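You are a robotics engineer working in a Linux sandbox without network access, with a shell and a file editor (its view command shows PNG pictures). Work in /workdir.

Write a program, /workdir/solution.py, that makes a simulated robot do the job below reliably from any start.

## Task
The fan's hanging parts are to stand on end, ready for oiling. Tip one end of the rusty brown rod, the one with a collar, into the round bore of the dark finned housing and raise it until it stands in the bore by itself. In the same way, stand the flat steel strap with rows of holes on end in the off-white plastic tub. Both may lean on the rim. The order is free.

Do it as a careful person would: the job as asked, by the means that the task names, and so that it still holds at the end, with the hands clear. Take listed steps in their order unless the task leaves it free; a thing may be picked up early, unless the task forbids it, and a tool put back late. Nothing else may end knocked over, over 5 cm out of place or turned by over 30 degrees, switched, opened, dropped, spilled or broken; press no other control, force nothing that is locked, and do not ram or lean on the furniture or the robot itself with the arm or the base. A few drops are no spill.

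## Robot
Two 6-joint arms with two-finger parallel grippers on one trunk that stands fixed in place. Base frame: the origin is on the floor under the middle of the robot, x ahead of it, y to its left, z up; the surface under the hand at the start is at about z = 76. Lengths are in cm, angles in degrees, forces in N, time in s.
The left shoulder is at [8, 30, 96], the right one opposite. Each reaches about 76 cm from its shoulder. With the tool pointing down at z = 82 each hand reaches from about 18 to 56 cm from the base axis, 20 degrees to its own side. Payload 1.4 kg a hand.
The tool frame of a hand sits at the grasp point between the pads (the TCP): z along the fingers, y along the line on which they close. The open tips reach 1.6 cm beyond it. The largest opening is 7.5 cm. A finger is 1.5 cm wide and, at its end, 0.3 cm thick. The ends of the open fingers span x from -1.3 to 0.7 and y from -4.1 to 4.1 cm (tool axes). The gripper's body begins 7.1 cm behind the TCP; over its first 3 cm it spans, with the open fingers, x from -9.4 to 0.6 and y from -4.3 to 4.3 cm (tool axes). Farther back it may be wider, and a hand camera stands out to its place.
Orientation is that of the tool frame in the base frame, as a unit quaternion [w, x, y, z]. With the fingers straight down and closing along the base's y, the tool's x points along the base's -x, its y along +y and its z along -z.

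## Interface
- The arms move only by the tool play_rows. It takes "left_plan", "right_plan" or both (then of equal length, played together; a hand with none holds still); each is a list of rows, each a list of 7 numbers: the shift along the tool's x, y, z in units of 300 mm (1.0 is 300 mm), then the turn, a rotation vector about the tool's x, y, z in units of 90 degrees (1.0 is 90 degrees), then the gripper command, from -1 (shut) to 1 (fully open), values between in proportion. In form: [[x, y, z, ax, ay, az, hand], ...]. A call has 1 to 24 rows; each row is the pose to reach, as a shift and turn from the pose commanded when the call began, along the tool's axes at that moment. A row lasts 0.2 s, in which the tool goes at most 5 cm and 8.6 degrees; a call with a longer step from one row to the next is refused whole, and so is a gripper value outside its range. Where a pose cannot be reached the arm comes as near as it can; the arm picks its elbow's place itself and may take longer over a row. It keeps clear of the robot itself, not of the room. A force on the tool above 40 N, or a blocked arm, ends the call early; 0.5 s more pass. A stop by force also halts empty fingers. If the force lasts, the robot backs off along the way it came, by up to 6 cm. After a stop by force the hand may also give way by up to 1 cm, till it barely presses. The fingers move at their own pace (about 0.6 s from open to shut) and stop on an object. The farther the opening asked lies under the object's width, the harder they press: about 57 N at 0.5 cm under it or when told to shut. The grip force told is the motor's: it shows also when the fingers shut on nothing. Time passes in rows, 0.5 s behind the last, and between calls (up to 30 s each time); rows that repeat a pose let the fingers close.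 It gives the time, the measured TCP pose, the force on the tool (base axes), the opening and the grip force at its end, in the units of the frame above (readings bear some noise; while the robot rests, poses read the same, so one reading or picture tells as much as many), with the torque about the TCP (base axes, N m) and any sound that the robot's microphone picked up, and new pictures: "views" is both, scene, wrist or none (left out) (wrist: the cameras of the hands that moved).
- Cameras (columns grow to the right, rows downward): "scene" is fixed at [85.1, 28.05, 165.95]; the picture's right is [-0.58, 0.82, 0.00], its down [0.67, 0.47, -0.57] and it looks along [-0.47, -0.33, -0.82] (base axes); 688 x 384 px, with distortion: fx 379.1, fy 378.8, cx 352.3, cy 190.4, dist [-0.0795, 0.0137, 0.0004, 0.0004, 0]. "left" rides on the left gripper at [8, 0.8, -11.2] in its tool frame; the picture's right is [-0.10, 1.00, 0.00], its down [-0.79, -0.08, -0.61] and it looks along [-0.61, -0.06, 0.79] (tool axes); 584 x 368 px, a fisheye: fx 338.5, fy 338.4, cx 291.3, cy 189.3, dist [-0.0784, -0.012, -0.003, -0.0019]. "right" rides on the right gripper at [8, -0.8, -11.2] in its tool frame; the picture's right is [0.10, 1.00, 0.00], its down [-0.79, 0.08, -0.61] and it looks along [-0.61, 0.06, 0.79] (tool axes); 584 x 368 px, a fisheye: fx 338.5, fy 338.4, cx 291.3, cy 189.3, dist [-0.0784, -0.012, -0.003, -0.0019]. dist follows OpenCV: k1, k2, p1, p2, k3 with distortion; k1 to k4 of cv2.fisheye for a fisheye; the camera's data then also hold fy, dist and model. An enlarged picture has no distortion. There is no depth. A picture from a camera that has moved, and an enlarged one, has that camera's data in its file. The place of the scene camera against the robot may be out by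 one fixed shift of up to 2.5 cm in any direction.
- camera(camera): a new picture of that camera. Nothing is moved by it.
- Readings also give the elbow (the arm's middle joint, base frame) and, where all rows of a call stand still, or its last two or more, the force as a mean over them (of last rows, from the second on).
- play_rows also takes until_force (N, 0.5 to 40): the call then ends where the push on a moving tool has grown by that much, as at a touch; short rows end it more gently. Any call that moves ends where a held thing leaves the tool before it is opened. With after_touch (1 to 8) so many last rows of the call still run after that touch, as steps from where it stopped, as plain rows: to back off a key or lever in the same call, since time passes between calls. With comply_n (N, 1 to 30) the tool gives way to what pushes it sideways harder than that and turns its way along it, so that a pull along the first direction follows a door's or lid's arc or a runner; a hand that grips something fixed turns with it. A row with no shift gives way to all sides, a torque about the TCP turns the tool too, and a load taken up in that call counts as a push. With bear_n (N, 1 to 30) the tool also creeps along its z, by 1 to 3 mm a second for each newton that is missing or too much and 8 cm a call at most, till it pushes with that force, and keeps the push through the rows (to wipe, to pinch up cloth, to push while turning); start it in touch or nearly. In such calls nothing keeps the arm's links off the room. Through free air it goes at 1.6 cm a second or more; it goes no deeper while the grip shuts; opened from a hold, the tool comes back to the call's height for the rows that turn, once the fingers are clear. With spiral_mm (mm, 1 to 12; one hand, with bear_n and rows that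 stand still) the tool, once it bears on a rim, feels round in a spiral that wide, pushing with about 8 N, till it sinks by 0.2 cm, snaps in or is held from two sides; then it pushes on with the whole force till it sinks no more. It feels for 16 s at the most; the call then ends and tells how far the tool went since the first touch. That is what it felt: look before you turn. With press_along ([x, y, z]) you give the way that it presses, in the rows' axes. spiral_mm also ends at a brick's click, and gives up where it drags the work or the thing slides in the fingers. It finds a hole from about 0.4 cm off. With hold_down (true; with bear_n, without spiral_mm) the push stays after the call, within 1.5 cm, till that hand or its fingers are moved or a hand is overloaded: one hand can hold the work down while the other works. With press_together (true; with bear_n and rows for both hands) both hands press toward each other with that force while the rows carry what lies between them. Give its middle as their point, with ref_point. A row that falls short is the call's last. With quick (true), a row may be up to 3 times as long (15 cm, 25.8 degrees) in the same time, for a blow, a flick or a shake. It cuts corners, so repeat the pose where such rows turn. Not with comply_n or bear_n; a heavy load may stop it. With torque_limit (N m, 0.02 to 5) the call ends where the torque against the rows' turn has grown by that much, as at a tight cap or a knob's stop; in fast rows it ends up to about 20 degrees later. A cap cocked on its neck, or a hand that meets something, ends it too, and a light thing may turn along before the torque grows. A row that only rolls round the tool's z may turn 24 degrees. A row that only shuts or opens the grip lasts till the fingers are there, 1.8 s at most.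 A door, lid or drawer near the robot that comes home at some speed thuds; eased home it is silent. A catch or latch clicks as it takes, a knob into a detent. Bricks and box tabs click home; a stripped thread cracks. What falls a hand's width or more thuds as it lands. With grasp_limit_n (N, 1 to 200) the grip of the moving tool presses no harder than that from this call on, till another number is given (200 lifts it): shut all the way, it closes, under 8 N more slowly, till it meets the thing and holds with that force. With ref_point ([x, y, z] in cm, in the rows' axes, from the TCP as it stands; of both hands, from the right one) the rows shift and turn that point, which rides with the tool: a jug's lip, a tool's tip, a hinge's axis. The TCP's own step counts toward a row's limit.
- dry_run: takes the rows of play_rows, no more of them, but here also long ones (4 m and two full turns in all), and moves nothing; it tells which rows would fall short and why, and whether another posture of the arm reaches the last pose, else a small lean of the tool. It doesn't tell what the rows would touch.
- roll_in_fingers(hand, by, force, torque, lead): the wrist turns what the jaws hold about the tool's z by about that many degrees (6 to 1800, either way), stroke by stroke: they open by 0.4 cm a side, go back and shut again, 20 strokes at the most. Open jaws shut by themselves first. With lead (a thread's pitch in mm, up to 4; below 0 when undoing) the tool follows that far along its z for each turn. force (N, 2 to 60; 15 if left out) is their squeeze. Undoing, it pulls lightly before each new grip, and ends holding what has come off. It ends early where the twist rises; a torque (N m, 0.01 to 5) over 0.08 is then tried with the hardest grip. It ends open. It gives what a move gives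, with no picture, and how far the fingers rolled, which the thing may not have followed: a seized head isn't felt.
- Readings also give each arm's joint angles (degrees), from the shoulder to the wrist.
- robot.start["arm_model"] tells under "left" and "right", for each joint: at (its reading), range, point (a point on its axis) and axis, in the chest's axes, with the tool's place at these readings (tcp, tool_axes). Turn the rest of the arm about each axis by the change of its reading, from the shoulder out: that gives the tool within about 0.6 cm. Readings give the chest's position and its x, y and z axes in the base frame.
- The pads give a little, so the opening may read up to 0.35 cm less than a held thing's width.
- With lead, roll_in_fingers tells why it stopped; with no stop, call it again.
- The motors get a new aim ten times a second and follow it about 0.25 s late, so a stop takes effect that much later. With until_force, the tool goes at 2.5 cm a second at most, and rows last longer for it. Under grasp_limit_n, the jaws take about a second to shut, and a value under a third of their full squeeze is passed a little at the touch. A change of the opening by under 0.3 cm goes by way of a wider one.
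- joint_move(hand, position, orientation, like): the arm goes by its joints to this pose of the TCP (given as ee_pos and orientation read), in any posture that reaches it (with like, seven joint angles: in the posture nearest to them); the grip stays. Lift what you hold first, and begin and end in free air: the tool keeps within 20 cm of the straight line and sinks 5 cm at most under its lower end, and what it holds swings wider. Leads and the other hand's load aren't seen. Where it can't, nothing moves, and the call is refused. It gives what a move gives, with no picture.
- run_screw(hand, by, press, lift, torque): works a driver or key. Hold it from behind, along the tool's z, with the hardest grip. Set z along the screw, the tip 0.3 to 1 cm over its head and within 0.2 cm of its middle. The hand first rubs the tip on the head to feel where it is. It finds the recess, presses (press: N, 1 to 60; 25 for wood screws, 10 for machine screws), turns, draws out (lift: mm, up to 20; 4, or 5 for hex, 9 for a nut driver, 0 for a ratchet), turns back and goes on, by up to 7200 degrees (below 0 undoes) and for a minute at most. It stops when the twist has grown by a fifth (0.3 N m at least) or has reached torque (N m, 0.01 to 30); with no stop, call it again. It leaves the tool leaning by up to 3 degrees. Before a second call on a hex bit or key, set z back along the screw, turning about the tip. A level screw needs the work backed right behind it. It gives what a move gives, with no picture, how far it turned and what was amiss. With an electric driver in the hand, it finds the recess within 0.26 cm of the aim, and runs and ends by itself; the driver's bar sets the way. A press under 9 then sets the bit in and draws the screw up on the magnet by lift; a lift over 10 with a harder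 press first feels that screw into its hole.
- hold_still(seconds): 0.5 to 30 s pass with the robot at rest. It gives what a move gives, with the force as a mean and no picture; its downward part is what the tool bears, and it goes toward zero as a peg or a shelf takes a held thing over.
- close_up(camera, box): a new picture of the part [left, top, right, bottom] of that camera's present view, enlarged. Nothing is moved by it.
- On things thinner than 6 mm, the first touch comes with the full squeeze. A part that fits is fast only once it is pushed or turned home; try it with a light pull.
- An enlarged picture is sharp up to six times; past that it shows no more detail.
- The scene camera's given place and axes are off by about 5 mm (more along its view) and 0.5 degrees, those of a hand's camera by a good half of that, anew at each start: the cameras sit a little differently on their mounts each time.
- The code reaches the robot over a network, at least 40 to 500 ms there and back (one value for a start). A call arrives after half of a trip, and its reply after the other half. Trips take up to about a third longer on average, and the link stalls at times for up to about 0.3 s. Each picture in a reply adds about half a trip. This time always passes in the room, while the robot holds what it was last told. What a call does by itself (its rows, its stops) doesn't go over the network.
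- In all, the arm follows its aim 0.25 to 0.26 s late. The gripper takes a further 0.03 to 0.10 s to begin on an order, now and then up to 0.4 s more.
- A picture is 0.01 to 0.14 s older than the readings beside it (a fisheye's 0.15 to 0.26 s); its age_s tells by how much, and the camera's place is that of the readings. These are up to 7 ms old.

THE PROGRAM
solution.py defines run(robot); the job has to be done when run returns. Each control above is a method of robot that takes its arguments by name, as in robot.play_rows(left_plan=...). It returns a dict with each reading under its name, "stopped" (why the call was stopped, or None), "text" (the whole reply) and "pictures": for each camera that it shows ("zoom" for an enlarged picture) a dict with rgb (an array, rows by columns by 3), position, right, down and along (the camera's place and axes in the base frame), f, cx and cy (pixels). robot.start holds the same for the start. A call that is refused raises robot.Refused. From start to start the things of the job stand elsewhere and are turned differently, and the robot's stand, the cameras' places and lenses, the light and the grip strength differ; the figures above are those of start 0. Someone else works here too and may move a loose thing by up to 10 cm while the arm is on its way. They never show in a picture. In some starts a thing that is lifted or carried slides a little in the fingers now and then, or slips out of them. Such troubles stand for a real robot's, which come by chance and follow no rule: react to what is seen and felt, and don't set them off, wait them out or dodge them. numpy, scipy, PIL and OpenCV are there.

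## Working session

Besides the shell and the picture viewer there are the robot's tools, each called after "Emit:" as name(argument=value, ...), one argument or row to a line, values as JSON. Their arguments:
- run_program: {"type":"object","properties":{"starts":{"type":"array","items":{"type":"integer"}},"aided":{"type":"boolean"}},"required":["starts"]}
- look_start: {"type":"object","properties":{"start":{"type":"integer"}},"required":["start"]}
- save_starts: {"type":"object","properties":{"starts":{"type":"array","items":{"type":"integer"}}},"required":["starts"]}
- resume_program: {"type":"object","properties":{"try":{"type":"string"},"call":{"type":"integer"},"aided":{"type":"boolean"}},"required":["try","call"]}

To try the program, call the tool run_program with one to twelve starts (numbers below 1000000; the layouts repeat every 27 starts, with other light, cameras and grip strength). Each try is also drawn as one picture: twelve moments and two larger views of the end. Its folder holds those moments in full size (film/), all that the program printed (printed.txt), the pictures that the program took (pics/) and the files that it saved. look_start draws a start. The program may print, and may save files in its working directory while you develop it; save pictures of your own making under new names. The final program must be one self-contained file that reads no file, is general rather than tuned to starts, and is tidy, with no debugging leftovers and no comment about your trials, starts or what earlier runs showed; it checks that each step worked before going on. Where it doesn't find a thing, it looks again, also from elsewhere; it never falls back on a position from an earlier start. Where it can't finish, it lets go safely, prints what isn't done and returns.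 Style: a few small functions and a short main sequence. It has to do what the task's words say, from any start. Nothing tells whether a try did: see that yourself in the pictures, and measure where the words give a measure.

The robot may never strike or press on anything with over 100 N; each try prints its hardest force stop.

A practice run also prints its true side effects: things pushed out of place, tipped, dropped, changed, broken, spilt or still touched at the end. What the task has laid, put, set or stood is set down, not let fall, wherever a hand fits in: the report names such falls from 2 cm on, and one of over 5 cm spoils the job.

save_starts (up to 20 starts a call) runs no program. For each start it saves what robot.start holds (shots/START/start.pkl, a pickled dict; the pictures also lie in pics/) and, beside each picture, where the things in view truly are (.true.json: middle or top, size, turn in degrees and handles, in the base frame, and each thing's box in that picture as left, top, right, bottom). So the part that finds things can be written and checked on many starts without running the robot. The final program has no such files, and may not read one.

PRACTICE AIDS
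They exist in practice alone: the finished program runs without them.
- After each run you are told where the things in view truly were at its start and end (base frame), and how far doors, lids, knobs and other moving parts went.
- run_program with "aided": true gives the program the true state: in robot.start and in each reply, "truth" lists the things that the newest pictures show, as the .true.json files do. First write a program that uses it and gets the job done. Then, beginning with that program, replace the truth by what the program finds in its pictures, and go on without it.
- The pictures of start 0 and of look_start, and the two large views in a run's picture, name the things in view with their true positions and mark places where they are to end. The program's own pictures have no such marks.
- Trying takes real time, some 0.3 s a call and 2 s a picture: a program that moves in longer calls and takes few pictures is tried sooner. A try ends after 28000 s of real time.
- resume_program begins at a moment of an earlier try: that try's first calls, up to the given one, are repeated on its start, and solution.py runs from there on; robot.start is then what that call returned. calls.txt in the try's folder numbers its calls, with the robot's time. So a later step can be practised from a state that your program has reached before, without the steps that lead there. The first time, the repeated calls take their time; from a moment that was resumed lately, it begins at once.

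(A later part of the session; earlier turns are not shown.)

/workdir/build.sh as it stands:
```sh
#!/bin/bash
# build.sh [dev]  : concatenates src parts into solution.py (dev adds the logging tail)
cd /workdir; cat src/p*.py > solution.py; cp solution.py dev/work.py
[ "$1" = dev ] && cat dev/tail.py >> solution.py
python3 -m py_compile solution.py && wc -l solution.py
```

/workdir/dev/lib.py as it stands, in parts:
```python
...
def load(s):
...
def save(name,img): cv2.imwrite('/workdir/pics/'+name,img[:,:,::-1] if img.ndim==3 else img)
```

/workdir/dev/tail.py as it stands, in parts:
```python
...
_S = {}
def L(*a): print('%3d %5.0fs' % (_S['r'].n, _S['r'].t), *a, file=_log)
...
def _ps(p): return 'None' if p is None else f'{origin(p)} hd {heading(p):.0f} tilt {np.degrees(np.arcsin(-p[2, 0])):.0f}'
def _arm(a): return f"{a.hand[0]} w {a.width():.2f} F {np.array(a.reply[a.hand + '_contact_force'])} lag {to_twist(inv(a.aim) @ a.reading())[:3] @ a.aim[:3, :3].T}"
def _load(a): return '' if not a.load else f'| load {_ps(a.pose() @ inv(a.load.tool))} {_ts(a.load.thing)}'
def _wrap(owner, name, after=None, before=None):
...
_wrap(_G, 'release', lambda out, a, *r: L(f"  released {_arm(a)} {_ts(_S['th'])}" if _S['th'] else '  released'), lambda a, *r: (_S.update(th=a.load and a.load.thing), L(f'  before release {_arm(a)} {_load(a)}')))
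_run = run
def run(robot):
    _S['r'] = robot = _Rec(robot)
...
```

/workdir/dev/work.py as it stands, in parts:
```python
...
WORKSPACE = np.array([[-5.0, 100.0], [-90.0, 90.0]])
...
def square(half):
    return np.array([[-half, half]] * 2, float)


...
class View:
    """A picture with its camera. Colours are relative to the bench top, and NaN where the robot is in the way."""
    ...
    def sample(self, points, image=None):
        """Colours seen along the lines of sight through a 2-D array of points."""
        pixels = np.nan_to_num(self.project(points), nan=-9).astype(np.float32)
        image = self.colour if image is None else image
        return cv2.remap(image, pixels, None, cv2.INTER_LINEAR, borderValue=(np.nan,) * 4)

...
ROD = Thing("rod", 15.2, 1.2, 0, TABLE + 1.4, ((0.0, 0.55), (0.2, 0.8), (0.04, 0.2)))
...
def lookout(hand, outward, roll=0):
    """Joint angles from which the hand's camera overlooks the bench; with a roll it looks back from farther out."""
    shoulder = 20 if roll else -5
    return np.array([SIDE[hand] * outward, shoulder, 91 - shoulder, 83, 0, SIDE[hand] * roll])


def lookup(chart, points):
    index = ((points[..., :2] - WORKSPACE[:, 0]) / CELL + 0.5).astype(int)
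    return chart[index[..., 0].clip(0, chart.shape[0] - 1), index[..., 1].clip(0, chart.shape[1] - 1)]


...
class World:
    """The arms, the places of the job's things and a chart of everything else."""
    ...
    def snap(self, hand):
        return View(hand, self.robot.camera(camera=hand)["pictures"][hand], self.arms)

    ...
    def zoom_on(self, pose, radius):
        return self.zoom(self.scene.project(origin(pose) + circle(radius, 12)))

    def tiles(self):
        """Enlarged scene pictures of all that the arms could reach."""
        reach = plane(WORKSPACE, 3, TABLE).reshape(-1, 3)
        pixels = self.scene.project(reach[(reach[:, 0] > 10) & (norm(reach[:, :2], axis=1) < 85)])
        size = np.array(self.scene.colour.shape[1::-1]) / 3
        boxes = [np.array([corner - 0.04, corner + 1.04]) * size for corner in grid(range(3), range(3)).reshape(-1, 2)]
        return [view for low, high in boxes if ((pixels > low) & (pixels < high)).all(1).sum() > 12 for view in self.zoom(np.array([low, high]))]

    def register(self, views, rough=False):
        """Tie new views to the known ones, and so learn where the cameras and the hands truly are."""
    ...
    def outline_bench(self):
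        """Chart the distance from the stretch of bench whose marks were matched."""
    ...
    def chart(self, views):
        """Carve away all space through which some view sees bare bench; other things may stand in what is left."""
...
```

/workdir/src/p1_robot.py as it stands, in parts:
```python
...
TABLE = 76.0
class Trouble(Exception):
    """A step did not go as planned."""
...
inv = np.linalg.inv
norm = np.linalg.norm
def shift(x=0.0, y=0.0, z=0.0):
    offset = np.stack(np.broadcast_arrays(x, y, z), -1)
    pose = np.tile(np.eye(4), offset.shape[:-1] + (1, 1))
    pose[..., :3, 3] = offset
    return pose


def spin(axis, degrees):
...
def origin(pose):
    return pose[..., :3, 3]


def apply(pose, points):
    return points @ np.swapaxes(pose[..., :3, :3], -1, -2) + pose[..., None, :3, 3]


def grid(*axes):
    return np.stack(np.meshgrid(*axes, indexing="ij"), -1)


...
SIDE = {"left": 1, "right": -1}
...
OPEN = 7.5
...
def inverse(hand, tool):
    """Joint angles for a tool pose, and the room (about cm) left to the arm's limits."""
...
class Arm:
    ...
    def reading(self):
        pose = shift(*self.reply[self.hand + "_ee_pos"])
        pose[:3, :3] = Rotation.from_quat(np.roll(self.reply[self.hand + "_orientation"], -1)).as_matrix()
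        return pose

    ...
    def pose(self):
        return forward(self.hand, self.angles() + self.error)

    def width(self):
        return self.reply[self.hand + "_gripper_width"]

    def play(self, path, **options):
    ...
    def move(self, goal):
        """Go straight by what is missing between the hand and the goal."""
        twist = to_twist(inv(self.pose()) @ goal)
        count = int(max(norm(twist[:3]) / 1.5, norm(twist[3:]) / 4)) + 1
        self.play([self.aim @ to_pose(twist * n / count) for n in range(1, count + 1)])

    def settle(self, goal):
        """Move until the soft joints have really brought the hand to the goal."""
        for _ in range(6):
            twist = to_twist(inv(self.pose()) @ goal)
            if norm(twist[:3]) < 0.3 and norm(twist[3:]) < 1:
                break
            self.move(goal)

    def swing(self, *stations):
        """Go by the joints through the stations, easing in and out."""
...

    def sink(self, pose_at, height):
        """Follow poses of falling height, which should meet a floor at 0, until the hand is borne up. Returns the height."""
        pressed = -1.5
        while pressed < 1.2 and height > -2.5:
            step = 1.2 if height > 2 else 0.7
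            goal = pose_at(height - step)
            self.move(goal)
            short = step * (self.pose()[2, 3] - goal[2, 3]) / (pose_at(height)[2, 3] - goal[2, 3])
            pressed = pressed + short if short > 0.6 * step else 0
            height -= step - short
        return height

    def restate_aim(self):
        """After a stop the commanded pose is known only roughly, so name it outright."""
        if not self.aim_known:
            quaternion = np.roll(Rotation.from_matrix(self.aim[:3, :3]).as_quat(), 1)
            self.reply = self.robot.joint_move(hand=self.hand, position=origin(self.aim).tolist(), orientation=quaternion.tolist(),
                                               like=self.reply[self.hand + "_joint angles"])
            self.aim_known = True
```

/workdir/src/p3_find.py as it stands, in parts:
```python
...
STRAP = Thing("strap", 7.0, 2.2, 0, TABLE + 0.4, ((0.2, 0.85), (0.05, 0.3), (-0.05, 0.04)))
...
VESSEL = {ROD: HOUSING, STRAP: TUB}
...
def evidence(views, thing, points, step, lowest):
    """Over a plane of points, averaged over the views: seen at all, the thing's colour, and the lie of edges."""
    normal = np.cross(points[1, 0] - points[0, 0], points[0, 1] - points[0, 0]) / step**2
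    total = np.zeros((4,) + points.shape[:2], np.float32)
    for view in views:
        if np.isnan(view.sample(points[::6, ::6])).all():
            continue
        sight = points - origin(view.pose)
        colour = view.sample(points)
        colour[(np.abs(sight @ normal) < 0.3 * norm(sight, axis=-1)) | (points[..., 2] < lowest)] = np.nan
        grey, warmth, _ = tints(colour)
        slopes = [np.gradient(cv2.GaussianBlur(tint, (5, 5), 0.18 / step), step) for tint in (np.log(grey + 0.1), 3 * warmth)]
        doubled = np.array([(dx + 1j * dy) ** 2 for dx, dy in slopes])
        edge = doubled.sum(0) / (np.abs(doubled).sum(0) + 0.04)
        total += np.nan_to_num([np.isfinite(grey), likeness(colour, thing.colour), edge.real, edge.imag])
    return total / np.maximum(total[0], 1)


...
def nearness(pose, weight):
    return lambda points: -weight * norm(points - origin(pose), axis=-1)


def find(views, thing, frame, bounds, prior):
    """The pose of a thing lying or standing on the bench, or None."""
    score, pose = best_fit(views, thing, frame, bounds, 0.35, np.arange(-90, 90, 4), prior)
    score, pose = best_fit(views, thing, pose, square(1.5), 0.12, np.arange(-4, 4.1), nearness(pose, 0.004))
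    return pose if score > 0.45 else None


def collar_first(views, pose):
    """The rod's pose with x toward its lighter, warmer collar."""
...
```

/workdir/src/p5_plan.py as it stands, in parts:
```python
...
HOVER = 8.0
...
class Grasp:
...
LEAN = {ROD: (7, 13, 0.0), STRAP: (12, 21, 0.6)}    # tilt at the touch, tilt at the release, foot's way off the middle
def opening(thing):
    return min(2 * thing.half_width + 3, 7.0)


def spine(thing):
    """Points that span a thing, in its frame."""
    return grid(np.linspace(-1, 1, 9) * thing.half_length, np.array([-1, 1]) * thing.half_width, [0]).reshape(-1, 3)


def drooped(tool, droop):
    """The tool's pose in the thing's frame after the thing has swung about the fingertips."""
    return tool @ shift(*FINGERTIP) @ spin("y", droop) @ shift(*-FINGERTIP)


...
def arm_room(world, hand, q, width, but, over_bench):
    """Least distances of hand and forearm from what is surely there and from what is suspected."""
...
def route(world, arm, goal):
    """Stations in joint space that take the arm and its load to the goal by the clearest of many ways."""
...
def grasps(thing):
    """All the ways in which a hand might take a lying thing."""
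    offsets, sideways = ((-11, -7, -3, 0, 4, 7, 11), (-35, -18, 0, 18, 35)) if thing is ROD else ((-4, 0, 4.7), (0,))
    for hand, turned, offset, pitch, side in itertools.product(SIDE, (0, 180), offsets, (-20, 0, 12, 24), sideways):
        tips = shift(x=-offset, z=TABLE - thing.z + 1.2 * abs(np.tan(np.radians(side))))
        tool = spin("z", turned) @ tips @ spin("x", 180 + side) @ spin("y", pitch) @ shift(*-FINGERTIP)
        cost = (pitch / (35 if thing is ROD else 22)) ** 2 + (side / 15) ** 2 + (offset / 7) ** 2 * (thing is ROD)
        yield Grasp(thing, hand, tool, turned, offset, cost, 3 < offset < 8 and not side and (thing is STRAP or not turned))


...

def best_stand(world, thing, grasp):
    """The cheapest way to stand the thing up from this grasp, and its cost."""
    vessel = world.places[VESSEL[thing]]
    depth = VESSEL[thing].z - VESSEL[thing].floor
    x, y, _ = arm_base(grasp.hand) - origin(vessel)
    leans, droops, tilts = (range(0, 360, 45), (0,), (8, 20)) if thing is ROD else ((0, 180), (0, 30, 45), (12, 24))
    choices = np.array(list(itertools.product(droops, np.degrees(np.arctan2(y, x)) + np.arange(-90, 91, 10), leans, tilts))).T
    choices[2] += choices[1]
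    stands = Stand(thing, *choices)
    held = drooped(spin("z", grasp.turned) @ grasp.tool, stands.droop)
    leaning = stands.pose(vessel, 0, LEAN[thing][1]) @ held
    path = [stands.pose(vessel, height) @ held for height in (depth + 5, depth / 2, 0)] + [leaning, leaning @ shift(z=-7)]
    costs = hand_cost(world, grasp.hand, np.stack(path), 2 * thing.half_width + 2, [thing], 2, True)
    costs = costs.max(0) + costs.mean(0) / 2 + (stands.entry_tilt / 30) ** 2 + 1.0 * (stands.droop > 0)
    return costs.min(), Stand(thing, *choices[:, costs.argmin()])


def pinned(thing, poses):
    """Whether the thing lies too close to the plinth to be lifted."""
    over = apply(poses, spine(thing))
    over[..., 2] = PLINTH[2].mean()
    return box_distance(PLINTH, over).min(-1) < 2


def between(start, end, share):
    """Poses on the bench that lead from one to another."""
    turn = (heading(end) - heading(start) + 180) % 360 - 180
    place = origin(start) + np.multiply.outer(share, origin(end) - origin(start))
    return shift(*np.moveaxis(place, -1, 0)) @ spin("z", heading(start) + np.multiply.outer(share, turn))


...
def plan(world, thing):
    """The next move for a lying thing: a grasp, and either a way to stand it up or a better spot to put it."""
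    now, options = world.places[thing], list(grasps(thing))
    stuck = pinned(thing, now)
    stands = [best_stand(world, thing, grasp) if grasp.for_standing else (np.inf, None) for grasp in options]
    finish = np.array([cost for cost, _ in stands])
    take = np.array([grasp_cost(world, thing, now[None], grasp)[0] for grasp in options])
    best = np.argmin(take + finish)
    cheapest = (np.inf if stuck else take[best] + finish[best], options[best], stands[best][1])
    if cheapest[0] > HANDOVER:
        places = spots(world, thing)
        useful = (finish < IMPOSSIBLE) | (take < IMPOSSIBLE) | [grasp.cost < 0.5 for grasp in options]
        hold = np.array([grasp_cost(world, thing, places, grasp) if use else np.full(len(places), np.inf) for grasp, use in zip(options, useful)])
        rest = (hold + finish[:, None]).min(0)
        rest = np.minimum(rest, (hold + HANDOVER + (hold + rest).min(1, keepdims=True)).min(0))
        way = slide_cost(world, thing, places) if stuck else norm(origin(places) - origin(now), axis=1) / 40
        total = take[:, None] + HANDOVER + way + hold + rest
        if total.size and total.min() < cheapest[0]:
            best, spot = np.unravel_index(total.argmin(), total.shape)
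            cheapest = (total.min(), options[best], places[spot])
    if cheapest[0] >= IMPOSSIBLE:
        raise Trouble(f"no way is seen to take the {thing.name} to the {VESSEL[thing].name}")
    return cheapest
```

View /workdir/pics/a.png

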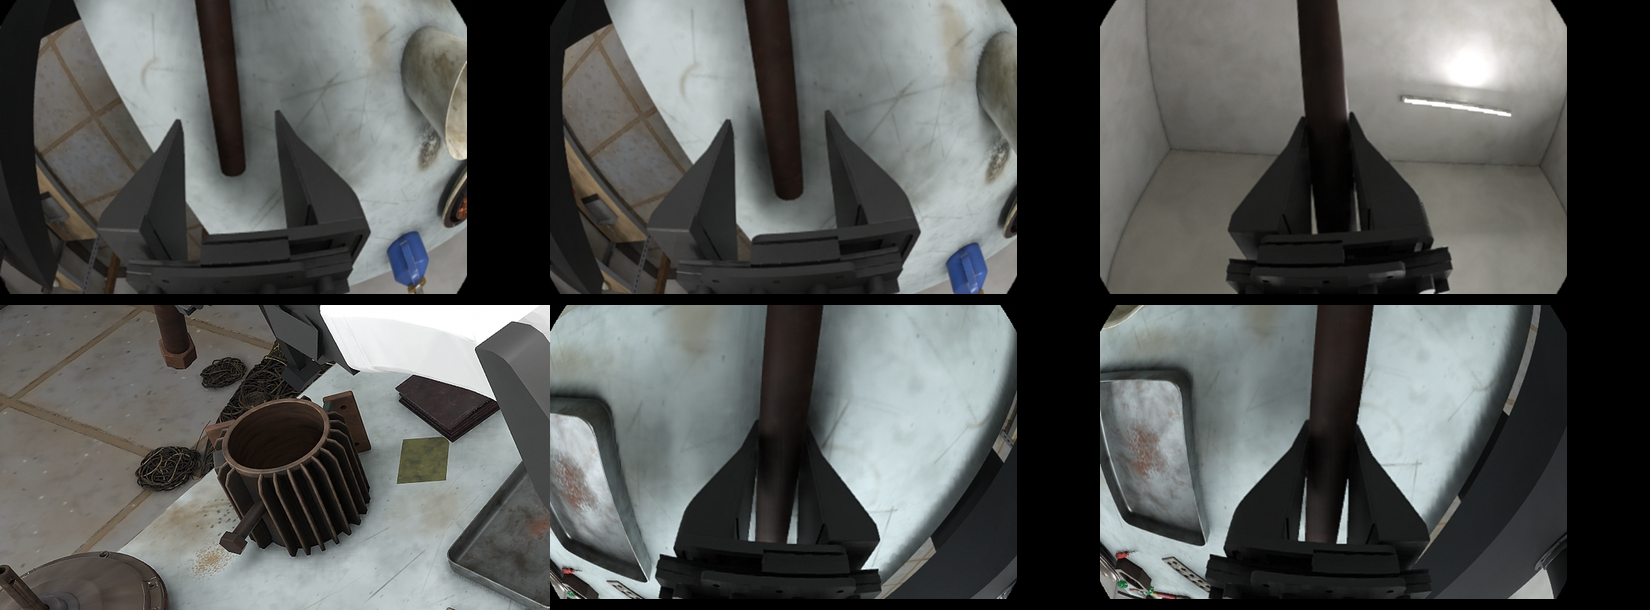

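```bash
cd /workdir; cat runs/011_start22/pics/087_left.json; echo; cat > dev/h1.py <<'E'
from off import *
from PIL import Image
def pic(f):
    j=json.load(open(f[:-3]+'json'));j['rgb']=np.array(Image.open(f).convert('RGB'));return j
def handview(f,hand):
    """view posed in the tool frame"""
    v=View.__new__(View);v.picture=pic(f);s=SIDE[hand]
    v.pose=shift(8,.8*s,-11.2)
    R=np.array([[-.1*s,1,0],[-.79,-.08*s,-.61],[-.61,-.06*s,.79]]).T;u,_,vt=np.linalg.svd(R);v.pose[:3,:3]=u@vt
    return v
def taper(view,thing,pose,grip):
    """pose: believed pose of the thing; grip: x of the fingers in its frame"""
    grey=cv2.GaussianBlur(np.log(view.picture['rgb'].mean(-1,dtype=np.float32)+10),(0,0),1)
    slope=np.minimum(np.abs(cv2.Sobel(grey,-1,1,0)),1)
    droop,deep,aside,skew=grid(np.arange(-30,61,1.5),np.arange(-.9,1,.3),np.arange(-.4,.41,.05),np.arange(-1.5,1.6,.75)).reshape(-1,4).T
    frames=pose@shift(grip,aside,deep)@spin('y',droop)@spin('z',skew)
    pts=apply(frames,grid(np.linspace(2,6,16),[-thing.half_width,thing.half_width],[0]).reshape(-1,3))
    sc=np.nanmean(view.sample(pts,slope),1);k=np.nanargmax(sc)
    return sc[k],droop[k],deep[k],aside[k],skew[k]
if __name__=='__main__':
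  for f,h in [('011_start22/pics/087_left.png','left'),('011_start22/pics/089_left.png','left'),('007_start25/pics/009_right.png','right'),('007_start25/pics/010_right.png','right'),('007_start25/pics/024_right.png','right'),('007_start25/pics/040_right.png','right'),('007_start25/pics/041_right.png','right')]:
    t=time.time();print(f,np.array(taper(handview('/workdir/runs/'+f,h),ROD,spin('x',180)@shift(z=-.2),-.3)),time.time()-t)
E
cd dev; python3 h1.py
```

```text
{"position": [40.03, 52.5, 107.92], "right": [-0.6646, 0.7345, -0.1375], "down": [-0.5277, -0.3311, 0.7823], "along": [0.5291, 0.5924, 0.6076], "f": 338.5, "cx": 291.3, "cy": 189.3, "fy": 338.4, "dist": [-0.0784, -0.012, -0.003, -0.0019], "model": "fisheye", "age_s": 0.177}Traceback (most recent call last):
  File "/workdir/dev/h1.py", line 22, in <module>
    t=time.time();print(f,np.array(taper(handview('/workdir/runs/'+f,h),ROD,spin('x',180)@shift(z=-.2),-.3)),time.time()-t)
                                   ~~~~~^^^^^^^^^^^^^^^^^^^^^^^^^^^^^^^^^^^^^^^^^^^^^^^^^^^^^^^^^^^^^^^^^^^
  File "/workdir/dev/h1.py", line 18, in taper
    sc=np.nanmean(view.sample(pts,slope),1);k=np.nanargmax(sc)
                  ~~~~~~~~~~~^^^^^^^^^^^
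  File "/workdir/dev/work.py", line 302, in sample
    return cv2.remap(image, pixels, None, cv2.INTER_LINEAR, borderValue=(np.nan,) * 4)
           ~~~~~~~~~^^^^^^^^^^^^^^^^^^^^^^^^^^^^^^^^^^^^^^^^^^^^^^^^^^^^^^^^^^^^^^^^^^
cv2.error: OpenCV(4.12.0) /io/opencv/modules/imgproc/src/imgwarp.cpp:1713: error: (-215:Assertion failed) dst.cols < SHRT_MAX && dst.rows < SHRT_MAX && src.cols < SHRT_MAX && src.rows < SHRT_MAX in function 'remap'
```

```bash
cd /workdir/dev; python3 - <<'E'
s=open('h1.py').read()
a=s.index('def taper');b=s.index("if __name__")
s=s[:a]+'''def taper(view,thing,pose,grip):
    frame=pose@shift(x=grip)
    grey=cv2.GaussianBlur(np.log(view.picture['rgb'].mean(-1,dtype=np.float32)+10),(0,0),1)
    slope=np.abs(cv2.Sobel(grey,-1,1,0));slope=slope/(slope+1.5)
    halves=np.arange(.5,1.35,.007)*thing.half_width
    lines=grid(halves,halves).reshape(-1,2)
    widths=0;out=[]
    for side in (1,-1):
        y=side*np.linspace(*lines.T,30,axis=1)
        sc=np.nan_to_num(view.sample(apply(frame,origin(shift(np.linspace(1.5,6,30),y))),slope)).mean(1)
        widths=widths+lines[sc.argmax()];out+=[sc.max(),*lines[sc.argmax()]]
    eye=origin(inv(frame)@view.pose)
    near,far=eye+(origin(shift([1.5,6]))-eye)*2*thing.half_width/widths[:,None]
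    return np.degrees(np.arctan2(near[2]-far[2],far[0]-near[0])),near[2],*out
'''+s[b:]
open('h1.py','w').write(s)
E
python3 h1.py
```

```text
011_start22/pics/087_left.png [19.32 -2.41  0.65  1.21  0.89  0.55  0.77  0.87] 0.31827712059020996
011_start22/pics/089_left.png [20.13 -2.41  0.65  1.21  0.89  0.55  0.77  0.86] 0.23190975189208984
007_start25/pics/009_right.png [ 1.06 -0.41  0.54  1.32  1.36  0.51  0.99  0.94] 0.23030924797058105
007_start25/pics/010_right.png [ 1.07 -0.49  0.61  1.31  1.34  0.74  0.99  0.94] 0.23173928260803223
007_start25/pics/024_right.png [ 1.06 -0.32  0.55  1.31  1.31  0.53  1.03  1.01] 0.20873212814331055
007_start25/pics/040_right.png [ 0.53 -0.54  0.55  1.29  1.28  0.58  1.    1.  ] 0.2736814022064209
007_start25/pics/041_right.png [ 1.08 -0.58  0.62  1.28  1.26  0.76  1.    1.  ] 0.32758617401123047
```

```bash
cd /workdir; python3 - <<'E'
from PIL import Image
a=Image.open('runs/011_start22/pics/087_left.png').crop((200,0,380,200)).resize((720,800),Image.BICUBIC)
b=Image.open('runs/007_start25/pics/010_right.png').crop((220,0,400,200)).resize((720,800),Image.BICUBIC)
S=Image.new('RGB',(1440,800));S.paste(a,(0,0));S.paste(b,(720,0));S.save('pics/a.png')
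E
```

```text
(no output)
```

View /workdir/pics/a.png

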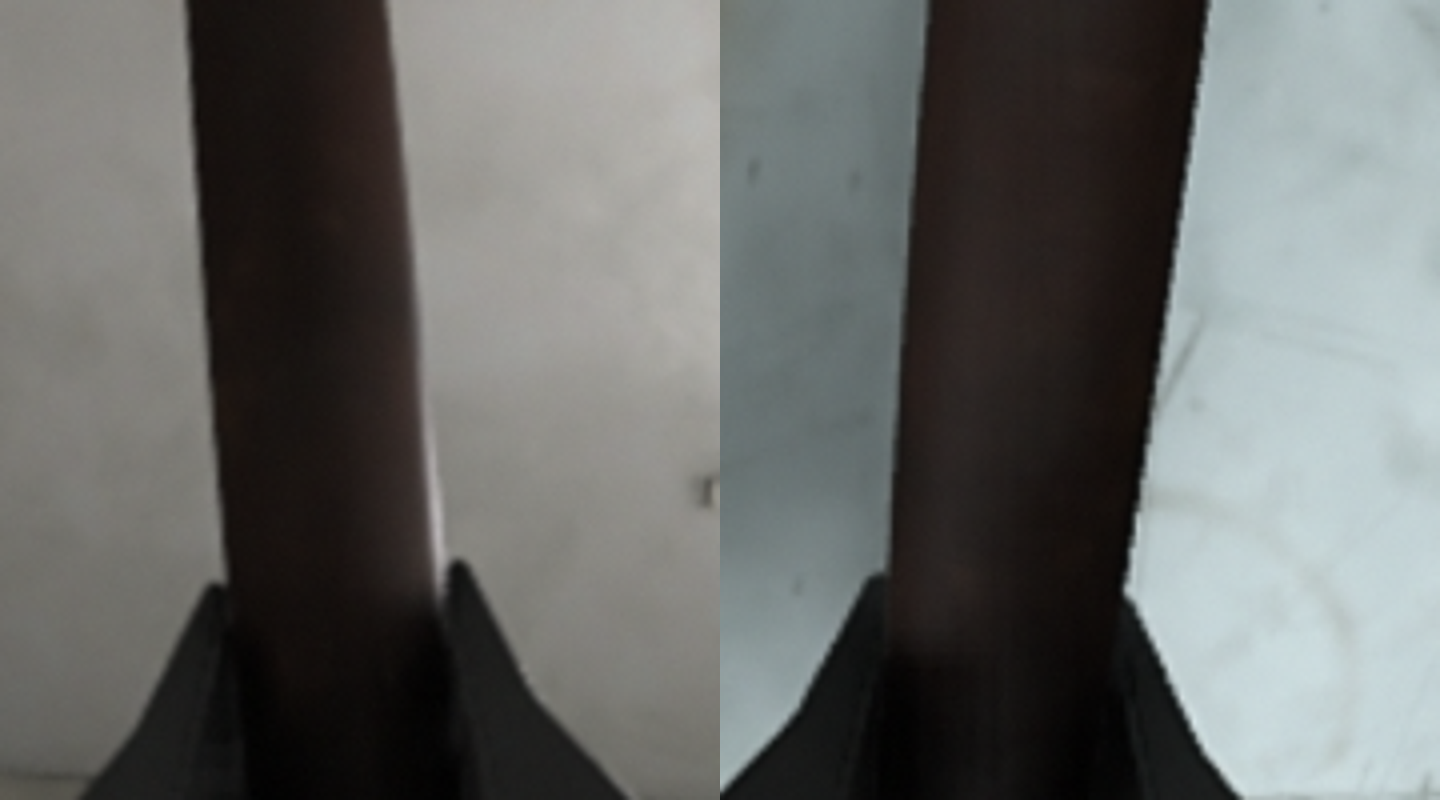

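```bash
cd /workdir; python3 - <<'E'
p='src/p1_robot.py';s=open(p).read()
a=s.index("    def sink(");b=s.index("    def restate_aim")
s=s[:a]+'''    def sink(self, pose_at, height):
        """Follow poses of falling height, which should meet a floor at 0, until the hand is borne up. Returns the height."""
        while self.reading()[2, 3] - self.aim[2, 3] < 1.6 and height > -6:
            lower = height - (1.2 if height > 2 else 0.7)
            goal = pose_at(lower)
            self.move(goal)
            height = lower + (height - lower) * (self.pose()[2, 3] - goal[2, 3]) / (pose_at(height)[2, 3] - goal[2, 3])
        return height

'''+s[b:]
open(p,'w').write(s)

p='src/p3_find.py';s=open(p).read()
s=s.replace("edge = doubled.sum(0) / (np.abs(doubled).sum(0) + 0.04)","edge = doubled.sum(0) * (np.abs(doubled).sum(0) + 0.04) ** -1")
s+='''

def swung(view, thing, grip):
    """By what angle a held thing's foot has sunk about the grip, a frame between the pads; told by the taper of its sides."""
    grey = cv2.GaussianBlur(np.log(view.picture["rgb"].mean(-1, dtype=np.float32) + 10), (0, 0), 1)
    slope = np.abs(cv2.Sobel(grey, -1, 1, 0))
    slope /= slope + 0.5
    angle, aside, skew = grid(np.arange(-30, 55, 1.5), np.arange(-0.5, 0.5, 0.04), np.arange(-2, 2.1, 0.5)).reshape(-1, 3).T
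    sides = grid(np.linspace(1.5, 7, 16), [-thing.half_width, thing.half_width], [0]).reshape(-1, 3)
    fit = np.nanmean(view.sample(apply(grip @ shift(y=aside) @ spin("y", angle) @ spin("z", skew), sides), slope), 1)
    return angle[np.nanargmax(fit)]
'''
open(p,'w').write(s)

p='src/p5_plan.py';s=open(p).read()
s=s.replace("((-11, -7, -3, 0, 4, 7, 11), (-35, -18, 0, 18, 35))","((-10, -6, -1.5, 1, 3.5, 7, 10), (-35, -18, 0, 18, 35))")
s=s.replace('''        cost = (pitch / (35 if thing is ROD else 22)) ** 2 + (side / 15) ** 2 + (offset / 7) ** 2 * (thing is ROD)
        yield Grasp(thing, hand, tool, turned, offset, cost, 3 < offset < 8 and not side and (thing is STRAP or not turned))
''','''        if thing is ROD:
            cost = (pitch / 35) ** 2 + (side / 15) ** 2 + ((offset + (-1.4 if turned else 1.4)) / 4) ** 2
        else:
            cost = (pitch / 22) ** 2
        yield Grasp(thing, hand, tool, turned, offset, cost, 0 < offset < 8 and not side and (thing is STRAP or not turned))
''')
s=s.replace('''def best_stand(world, thing, grasp):
    """The cheapest way to stand the thing up from this grasp, and its cost."""
''','''def best_stand(world, grasp, may_droop=True):
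    """The cheapest way to stand the thing up from this grasp, and its cost."""
    thing = grasp.thing
''')
s=s.replace("((0, 180), (0, 30, 45), (12, 24))","((0, 180), (0, 30, 45) if may_droop else (0,), (12, 24))")
s=s.replace("best_stand(world, thing, grasp) if","best_stand(world, grasp) if")
open(p,'w').write(s)
E
cat > src/p6_job.py <<'E'


# ---------------------------------------------------------------- looking

LOOKOUTS = ((-5, 0), (-50, 0), (-15, -110), (5, 110), (40, 0))
PARKED = 85


def go(world, arm, tool):
    """Swing to a tool pose through free air; the other arm gets out of the way first."""
    for other in world.arms.values():
        if other is not arm:
            park(world, other)
    arm.swing(*route(world, arm, inverse(arm.hand, tool)[0]))
    arm.settle(tool)


def park(world, arm):
    if np.abs(arm.angles() - lookout(arm.hand, PARKED)).max() > 10:
        arm.swing(*route(world, arm, lookout(arm.hand, PARKED)))


def survey(world, turn):
    """Look over the bench with all cameras, find the job's things and chart the rest."""
    views = []
    for arm in world.arms.values():
        for q in [lookout(arm.hand, outward + turn, roll) for outward, roll in LOOKOUTS] + [lookout(arm.hand, PARKED)]:
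            if arm_room(world, arm.hand, q, OPEN, (), True)[0] > 4:
                arm.opening = 0.4
                arm.swing(*route(world, arm, q))
                views.append(world.snap(arm.hand))
    views += world.tiles()
    world.views, world.matches = [], []
    world.register(views, rough=True)
    world.outline_bench()
    for thing, vessel in VESSEL.items():
        for wanted in (thing, vessel) if thing not in world.stood else ():
            pose = find(views, wanted, shift(z=wanted.z), WORKSPACE, lambda points: -1.0 * (lookup(world.off_bench, points) > 14))
            world.places.pop(wanted, None)
            if pose is not None:
                world.places[wanted] = collar_first(views, pose) if wanted is ROD else pose
    world.chart(views)


def look_again(world, arm, thing, within):
    """The pose of a thing near its known place, from new pictures, or None."""
    known = world.places[thing]
    views = world.zoom_on(known, thing.half_length + within + 5) + [world.snap(arm.hand)]
    world.register(views)
    return find(views, thing, known, square(within), nearness(known, 0.006))


def look_at_load(world, arm):
    """Learn from the hand's camera how the load now sits in the fingers. Returns how far it has swung."""
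    check_hold(arm, arm.load.thing)
    grip = shift(x=-arm.load.offset)
    view = world.snap(arm.hand)
    angle = swung(view, arm.load.thing, arm.reading() @ inv(arm.load.tool) @ grip)
    if abs(angle) > 4:
        arm.load.tool = grip @ spin("y", -angle) @ inv(grip) @ arm.load.tool
    return abs(angle)


# ---------------------------------------------------------------- handling

def holds(arm, thing):
    return -0.6 < arm.width() - 2 * thing.half_width < 1


def check_hold(arm, thing):
    if not holds(arm, thing):
        raise Trouble(f"the {arm.hand} hand does not hold the {thing.name}")


def apart(thing, pose, other):
    return norm(apply(pose, spine(thing)) - apply(other, spine(thing)), axis=1).max()


def pick(world, arm, grasp):
    """Grip a lying thing. False if it is no longer where the grasp was planned."""
    thing = grasp.thing
    planned = world.places[thing]
    arm.opening = opening(thing)
    go(world, arm, planned @ grasp.tool @ shift(z=-HOVER))
    for height in (HOVER, HOVER / 2):
        arm.settle(world.places[thing] @ grasp.tool @ shift(z=-height))
        pose = look_again(world, arm, thing, 12)
        if pose is None:
            raise Trouble(f"the {thing.name} is no longer seen")
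        world.places[thing] = pose
        if apart(thing, pose, planned) > 2.5:
            return False
    tool = world.places[thing] @ grasp.tool
    arm.settle(tool @ shift(z=-HOVER / 2))
    if arm.sink(lambda height: tool @ shift(z=-height), HOVER / 2) > 1.8:
        raise Trouble(f"the fingers met something over the {thing.name}")
    arm.grip(0)
    check_hold(arm, thing)
    arm.load, arm.taken_at = replace(grasp, tool=spin("z", grasp.turned) @ grasp.tool, turned=0), tool
    return True


def lift(arm, droop=0):
    """Raise the load. With a droop, its foot stays on the bench at first while the slack fingers act as a hinge."""
    load = arm.load
    if droop:
        foot = shift(x=load.thing.half_length)
        angles = np.linspace(0, droop, 10)
        arm.grip(0, force=8)
        arm.play(arm.aim @ inv(load.tool) @ foot @ spin("y", angles) @ inv(foot) @ drooped(load.tool, angles))
        arm.grip(0)
        load.tool = drooped(load.tool, droop)
    arm.move(shift(z=HOVER + 3) @ arm.pose())
    check_hold(arm, load.thing)


def release(arm, width, back):
    arm.load = None
    arm.grip(width)
    arm.move(arm.pose() @ shift(z=-back))


def slide(world, arm, grasp, spot):
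    """Draw the load along the bench."""
    start = world.places[grasp.thing]
    level = shift(z=arm.pose()[2, 3] + 0.4 - (start @ grasp.tool)[2, 3])
    for pose in between(start, spot, np.linspace(0, 1, int(apart(grasp.thing, start, spot) / 2) + 2)):
        arm.move(level @ pose @ grasp.tool)
    release(arm, opening(grasp.thing), HOVER)


def put_down(world, arm, tool):
    """Carry the load to where the tool has this pose, and lay it on the bench; an end that hangs low swings back up."""
    thing = arm.load.thing
    height = HOVER + thing.z - apply(tool @ inv(arm.load.tool), spine(thing))[:, 2].min()
    go(world, arm, shift(z=height) @ tool)
    check_hold(arm, thing)
    height = arm.sink(lambda height: shift(z=height) @ tool, height)
    if height > 1.2:
        arm.grip(0, force=8)
        arm.sink(lambda height: shift(z=height) @ tool, arm.pose()[2, 3] - tool[2, 3])
    release(arm, opening(thing), HOVER)


def insert(world, arm, stand):
    """Carry the load over its vessel, lower its foot to the floor, lean it toward the rim and let go."""
    thing = arm.load.thing
    vessel = VESSEL[thing]
    top = vessel.z - vessel.floor + 5
    for _ in range(4):
        go(world, arm, stand.pose(world.places[vessel], top) @ arm.load.tool)
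        planned, seen = world.places[vessel], look_again(world, arm, vessel, 12)
        place = world.places[vessel] = planned if seen is None else seen
        if look_at_load(world, arm) < 8 and norm(origin(place) - origin(planned)) < 2.5:
            break
        stand = best_stand(world, arm.load, may_droop=False)[1]
    held = arm.load.tool
    arm.settle(stand.pose(place, top) @ held)
    height = arm.sink(lambda height: stand.pose(place, height) @ held, top)
    if height > top - 9:
        raise Trouble(f"the {thing.name} did not go into the {vessel.name}")
    leaning = stand.pose(place, height, LEAN[thing][1])
    arm.move(leaning @ held)
    check_hold(arm, thing)
    world.places[thing] = leaning
    world.stood.add(thing)
    release(arm, 2 * thing.half_width + 2, 7)


def let_go(world, arm):
    """After trouble: lay back what the hand has raised, open the fingers and draw clear."""
    arm.restate_aim()
    if arm.load and holds(arm, arm.load.thing) and arm.pose()[2, 3] > TABLE + 5:
        arm.move(shift(z=6) @ arm.pose())
        put_down(world, arm, arm.taken_at)
    elif arm.load or arm.pose()[2, 3] < TABLE + HOVER:
        release(arm, max(arm.width() + 2, 5), HOVER)


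# ---------------------------------------------------------------- the job

def stand_up(world, thing):
    """Move a lying thing about until one hand can take it to its vessel, and stand it there."""
    for _ in range(6):
        for needed in (thing, VESSEL[thing]):
            if needed not in world.places:
                raise Trouble(f"the {needed.name} is not found")
        _, grasp, target = plan(world, thing)
        arm = world.arms[grasp.hand]
        stuck = pinned(thing, world.places[thing])
        if not pick(world, arm, grasp):
            continue
        if isinstance(target, Stand):
            lift(arm, target.droop)
            return insert(world, arm, target)
        if stuck:
            slide(world, arm, grasp, target)
        else:
            lift(arm)
            put_down(world, arm, target @ grasp.tool)
        world.places[thing] = target
    raise Trouble(f"the {thing.name} could not be brought within reach")


def run(robot):
    world = World(robot)
    for arm in world.arms.values():
        arm.move(shift(z=10) @ arm.pose())
    survey(world, 0)
    for turn in (12, -12, 6, -6):
        for thing in [thing for thing in VESSEL if thing not in world.stood]:
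            try:
                stand_up(world, thing)
            except (Trouble, robot.Refused) as trouble:
                print(trouble)
                for arm in world.arms.values():
                    let_go(world, arm)
                survey(world, turn)
    for arm in world.arms.values():
        park(world, arm)
E
python3 - <<'E'
p='/workdir/dev/tail.py';s=open(p).read()
s=s.replace('''w {a.width():.2f} F''','''w {a.width():.2f} g {a.reply[a.hand + '_grasp_force']:.0f} F''')
s=s.replace("_run = run\n","""_wrap(_G, 'swung', lambda out, v, th, g: (L(f'  swung {th.name} {out:.1f}'), _pk.dump((v.picture, v.pose, th.name, g), open(f"held{_S['r'].n}.pkl", 'wb'))))
def print(*a, file=None, _p=print):
    _p(*a, file=file)
    if file is None: L('PRINT', *a)
_run = run
""")
open(p,'w').write(s)
E
./build.sh dev; cat > lg.sh <<'E'
#!/bin/bash
# lg.sh RUN [pattern]: logs of a run
for d in $(ls -d /workdir/runs/$1_start* | sort -t t -k3 -n); do echo "== $(basename $d)"; grep -E "${2:-.}" $d/log.txt | grep -v '^  File\|^    [a-z~^_]\|Traceback' | cut -c1-${3:-260}; done
E
chmod +x lg.sh
```

```text
1104 solution.py
```

Emit:
run_program(
  starts=[22,25],
  aided=true,
)

```text
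start 22: the program ran to its end; ended at 338 s after 174 calls; force stops 0; side effects: none; picture: runs/012_start22/film.png
truly, at the start (base frame, cm): short rusty down-rod middle [28.7, 6.2, 77.5], turned -59.0 degrees; bore of the finned housing top [49.9, 59.0, 75.9], turned 135.0 degrees; slotted strap middle [25.2, 41.4, 76.2], turned 139.0 degrees; plastic tub middle [49.6, 12.7, 80.3], turned 123.0 degrees; parts tray middle [38.9, 31.8, 77.2], turned 135.0 degrees; slot insulating paper middle [53.9, 45.1, 76.0]; leather wallet middle [63.0, 40.0, 77.4], turned 121.0 degrees; finned motor housing middle [51.4, 60.6, 82.7], turned 135.0 degrees; thin screwdriver middle [31.5, 63.4, 76.6], turned -98.0 degrees; oil can middle [77.5, -13.1, 85.3], turned 155.0 degrees; burnt fan stator middle [79.9, 34.6, 83.7], turned 155.0 degrees; burnt fan bottom cover middle [79.9, 34.6, 77.8], turned 155.0 degrees; hexagonal pot middle [26.7, 71.3, 78.0], turned 141.0 degrees
truly, at the end (base frame, cm): short rusty down-rod middle [52.6, 61.9, 90.0], turned 45.0 degrees; slotted strap middle [50.2, 12.3, 81.6], turned 59.0 degrees; plastic tub middle [49.1, 13.0, 80.3], turned 123.0 degrees; hexagonal pot middle [26.7, 71.3, 78.0], turned 141.0 degrees
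truly, parts that move: combination pliers handle turns from 0 (shut) to 32 (open) degrees: 0 at the start, 0 to 0 on the way, 0 at the end

start 25: the program crashed; ended at 324 s after 183 calls; force stops 0; side effects: down rod is still touched; picture: runs/012_start25/film.png
truly, at the start (base frame, cm): short rusty down-rod middle [31.4, -9.6, 77.5], turned -83.0 degrees; bore of the finned housing top [77.0, 11.5, 75.9], turned 90.0 degrees; slotted strap middle [49.4, 27.8, 76.2], turned 36.0 degrees; plastic tub middle [44.8, -22.4, 80.3], turned 153.0 degrees; grey fan top cover middle [50.8, 52.2, 83.3], turned 130.0 degrees; grey fan stator middle [50.8, 52.2, 85.3], turned 130.0 degrees; rewound fan stator middle [60.0, -45.0, 83.7], turned 160.0 degrees; grey fan bottom cover middle [50.8, 52.2, 79.4], turned 130.0 degrees; rewound fan bottom cover middle [60.0, -45.0, 77.8], turned 160.0 degrees; oil can middle [45.5, -59.0, 85.3], turned 110.0 degrees; combination pliers handle middle [62.0, 45.7, 76.7], turned to 0.0 degrees (shut 0.0, open 32.0); combination pliers middle [60.1, 46.4, 76.7], turned -144.0 degrees; notebook middle [54.0, 55.9, 76.8], turned 50.0 degrees; thin screwdriver middle [67.1, 27.6, 76.6], turned -143.0 degrees; hexagonal pot middle [69.3, 36.5, 78.0], turned 96.0 degrees; parts tray middle [50.0, 0.0, 77.2], turned 90.0 degrees
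truly, at the end (base frame, cm): short rusty down-rod middle [29.8, 0.0, 77.4], turned -101.0 degrees; slotted strap middle [49.4, 27.8, 76.2], turned 36.0 degrees; plastic tub middle [44.8, -22.4, 80.3], turned 153.0 degrees; parts tray middle [50.0, 0.0, 77.2], turned 90.0 degrees; slot insulating paper middle [70.0, -1.2, 76.0]; oil can middle [45.5, -59.0, 85.3], turned 110.0 degrees; leather wallet middle [72.8, -11.2, 77.4], turned 76.0 degrees
truly, parts that move: combination pliers handle turns from 0 (shut) to 32 (open) degrees: 0 at the start, 0 to 0 on the way, 0 at the end
the rod did not go into the housing
Traceback (most recent call last):
  File "solution.py", line 1023, in run
    stand_up(world, thing)
    ~~~~~~~~^^^^^^^^^^^^^^
  File "solution.py", line 1005, in stand_up
    return insert(world, arm, target)
  File "solution.py", line 971, in insert
    raise Trouble(f"the {thing.name} did not go into the {vessel.name}")
<run_path>.Trouble: the rod did not go into the housing

During handling of the above exception, another exception occurred:

Traceback (most recent call last):
  File "solution.py", line 1101, in run
    _run(robot)
    ~~~~^^^^^^^
  File "solution.py", line 1027, in run
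    let_go(world, arm)
    ~~~~~~^^^^^^^^^^^^
  File "solution.py", line 985, in let_go
    put_down(world, arm, arm.taken_at)
    ~~~~~~~~^^^^^^^^^^^^^^^^^^^^^^^^^^
  File "solution.py", line 948, in put_down
    height = arm.sink(lambda height: shift(z=height) @ tool, height)
  File "solution.py", line 1065, in g
    t = _time.process_time(); out = f(*a, **k); _S['dt'] = _time.process_time() - t
                                    ~^^^^^^^^^
  File "solution.py", line 219, in sink
    self.move(goal)
    ~~~~~~~~~^^^^^^
  File "solution.py", line 192, in move
    self.play([self.aim @ to_pose(twist * n / count) for n in range(1, count + 1)])
    ~~~~~~~~~^^^^^^^^^^^^^^^^^^^^^^^^^^^^^^^^^^^^^^^^^^^^^^^^^^^^^^^^^^^^^^^^^^^^^^
  File "solution.py", line 181, in play
    raise Trouble(f"the {self.hand} arm stopped: {self.reply['stopped']}")
<run_path>.Trouble: the left arm stopped: stopped in row 1 (left hand): the arm was blocked (hand on something outside); the commanded pose is now the measured one
```

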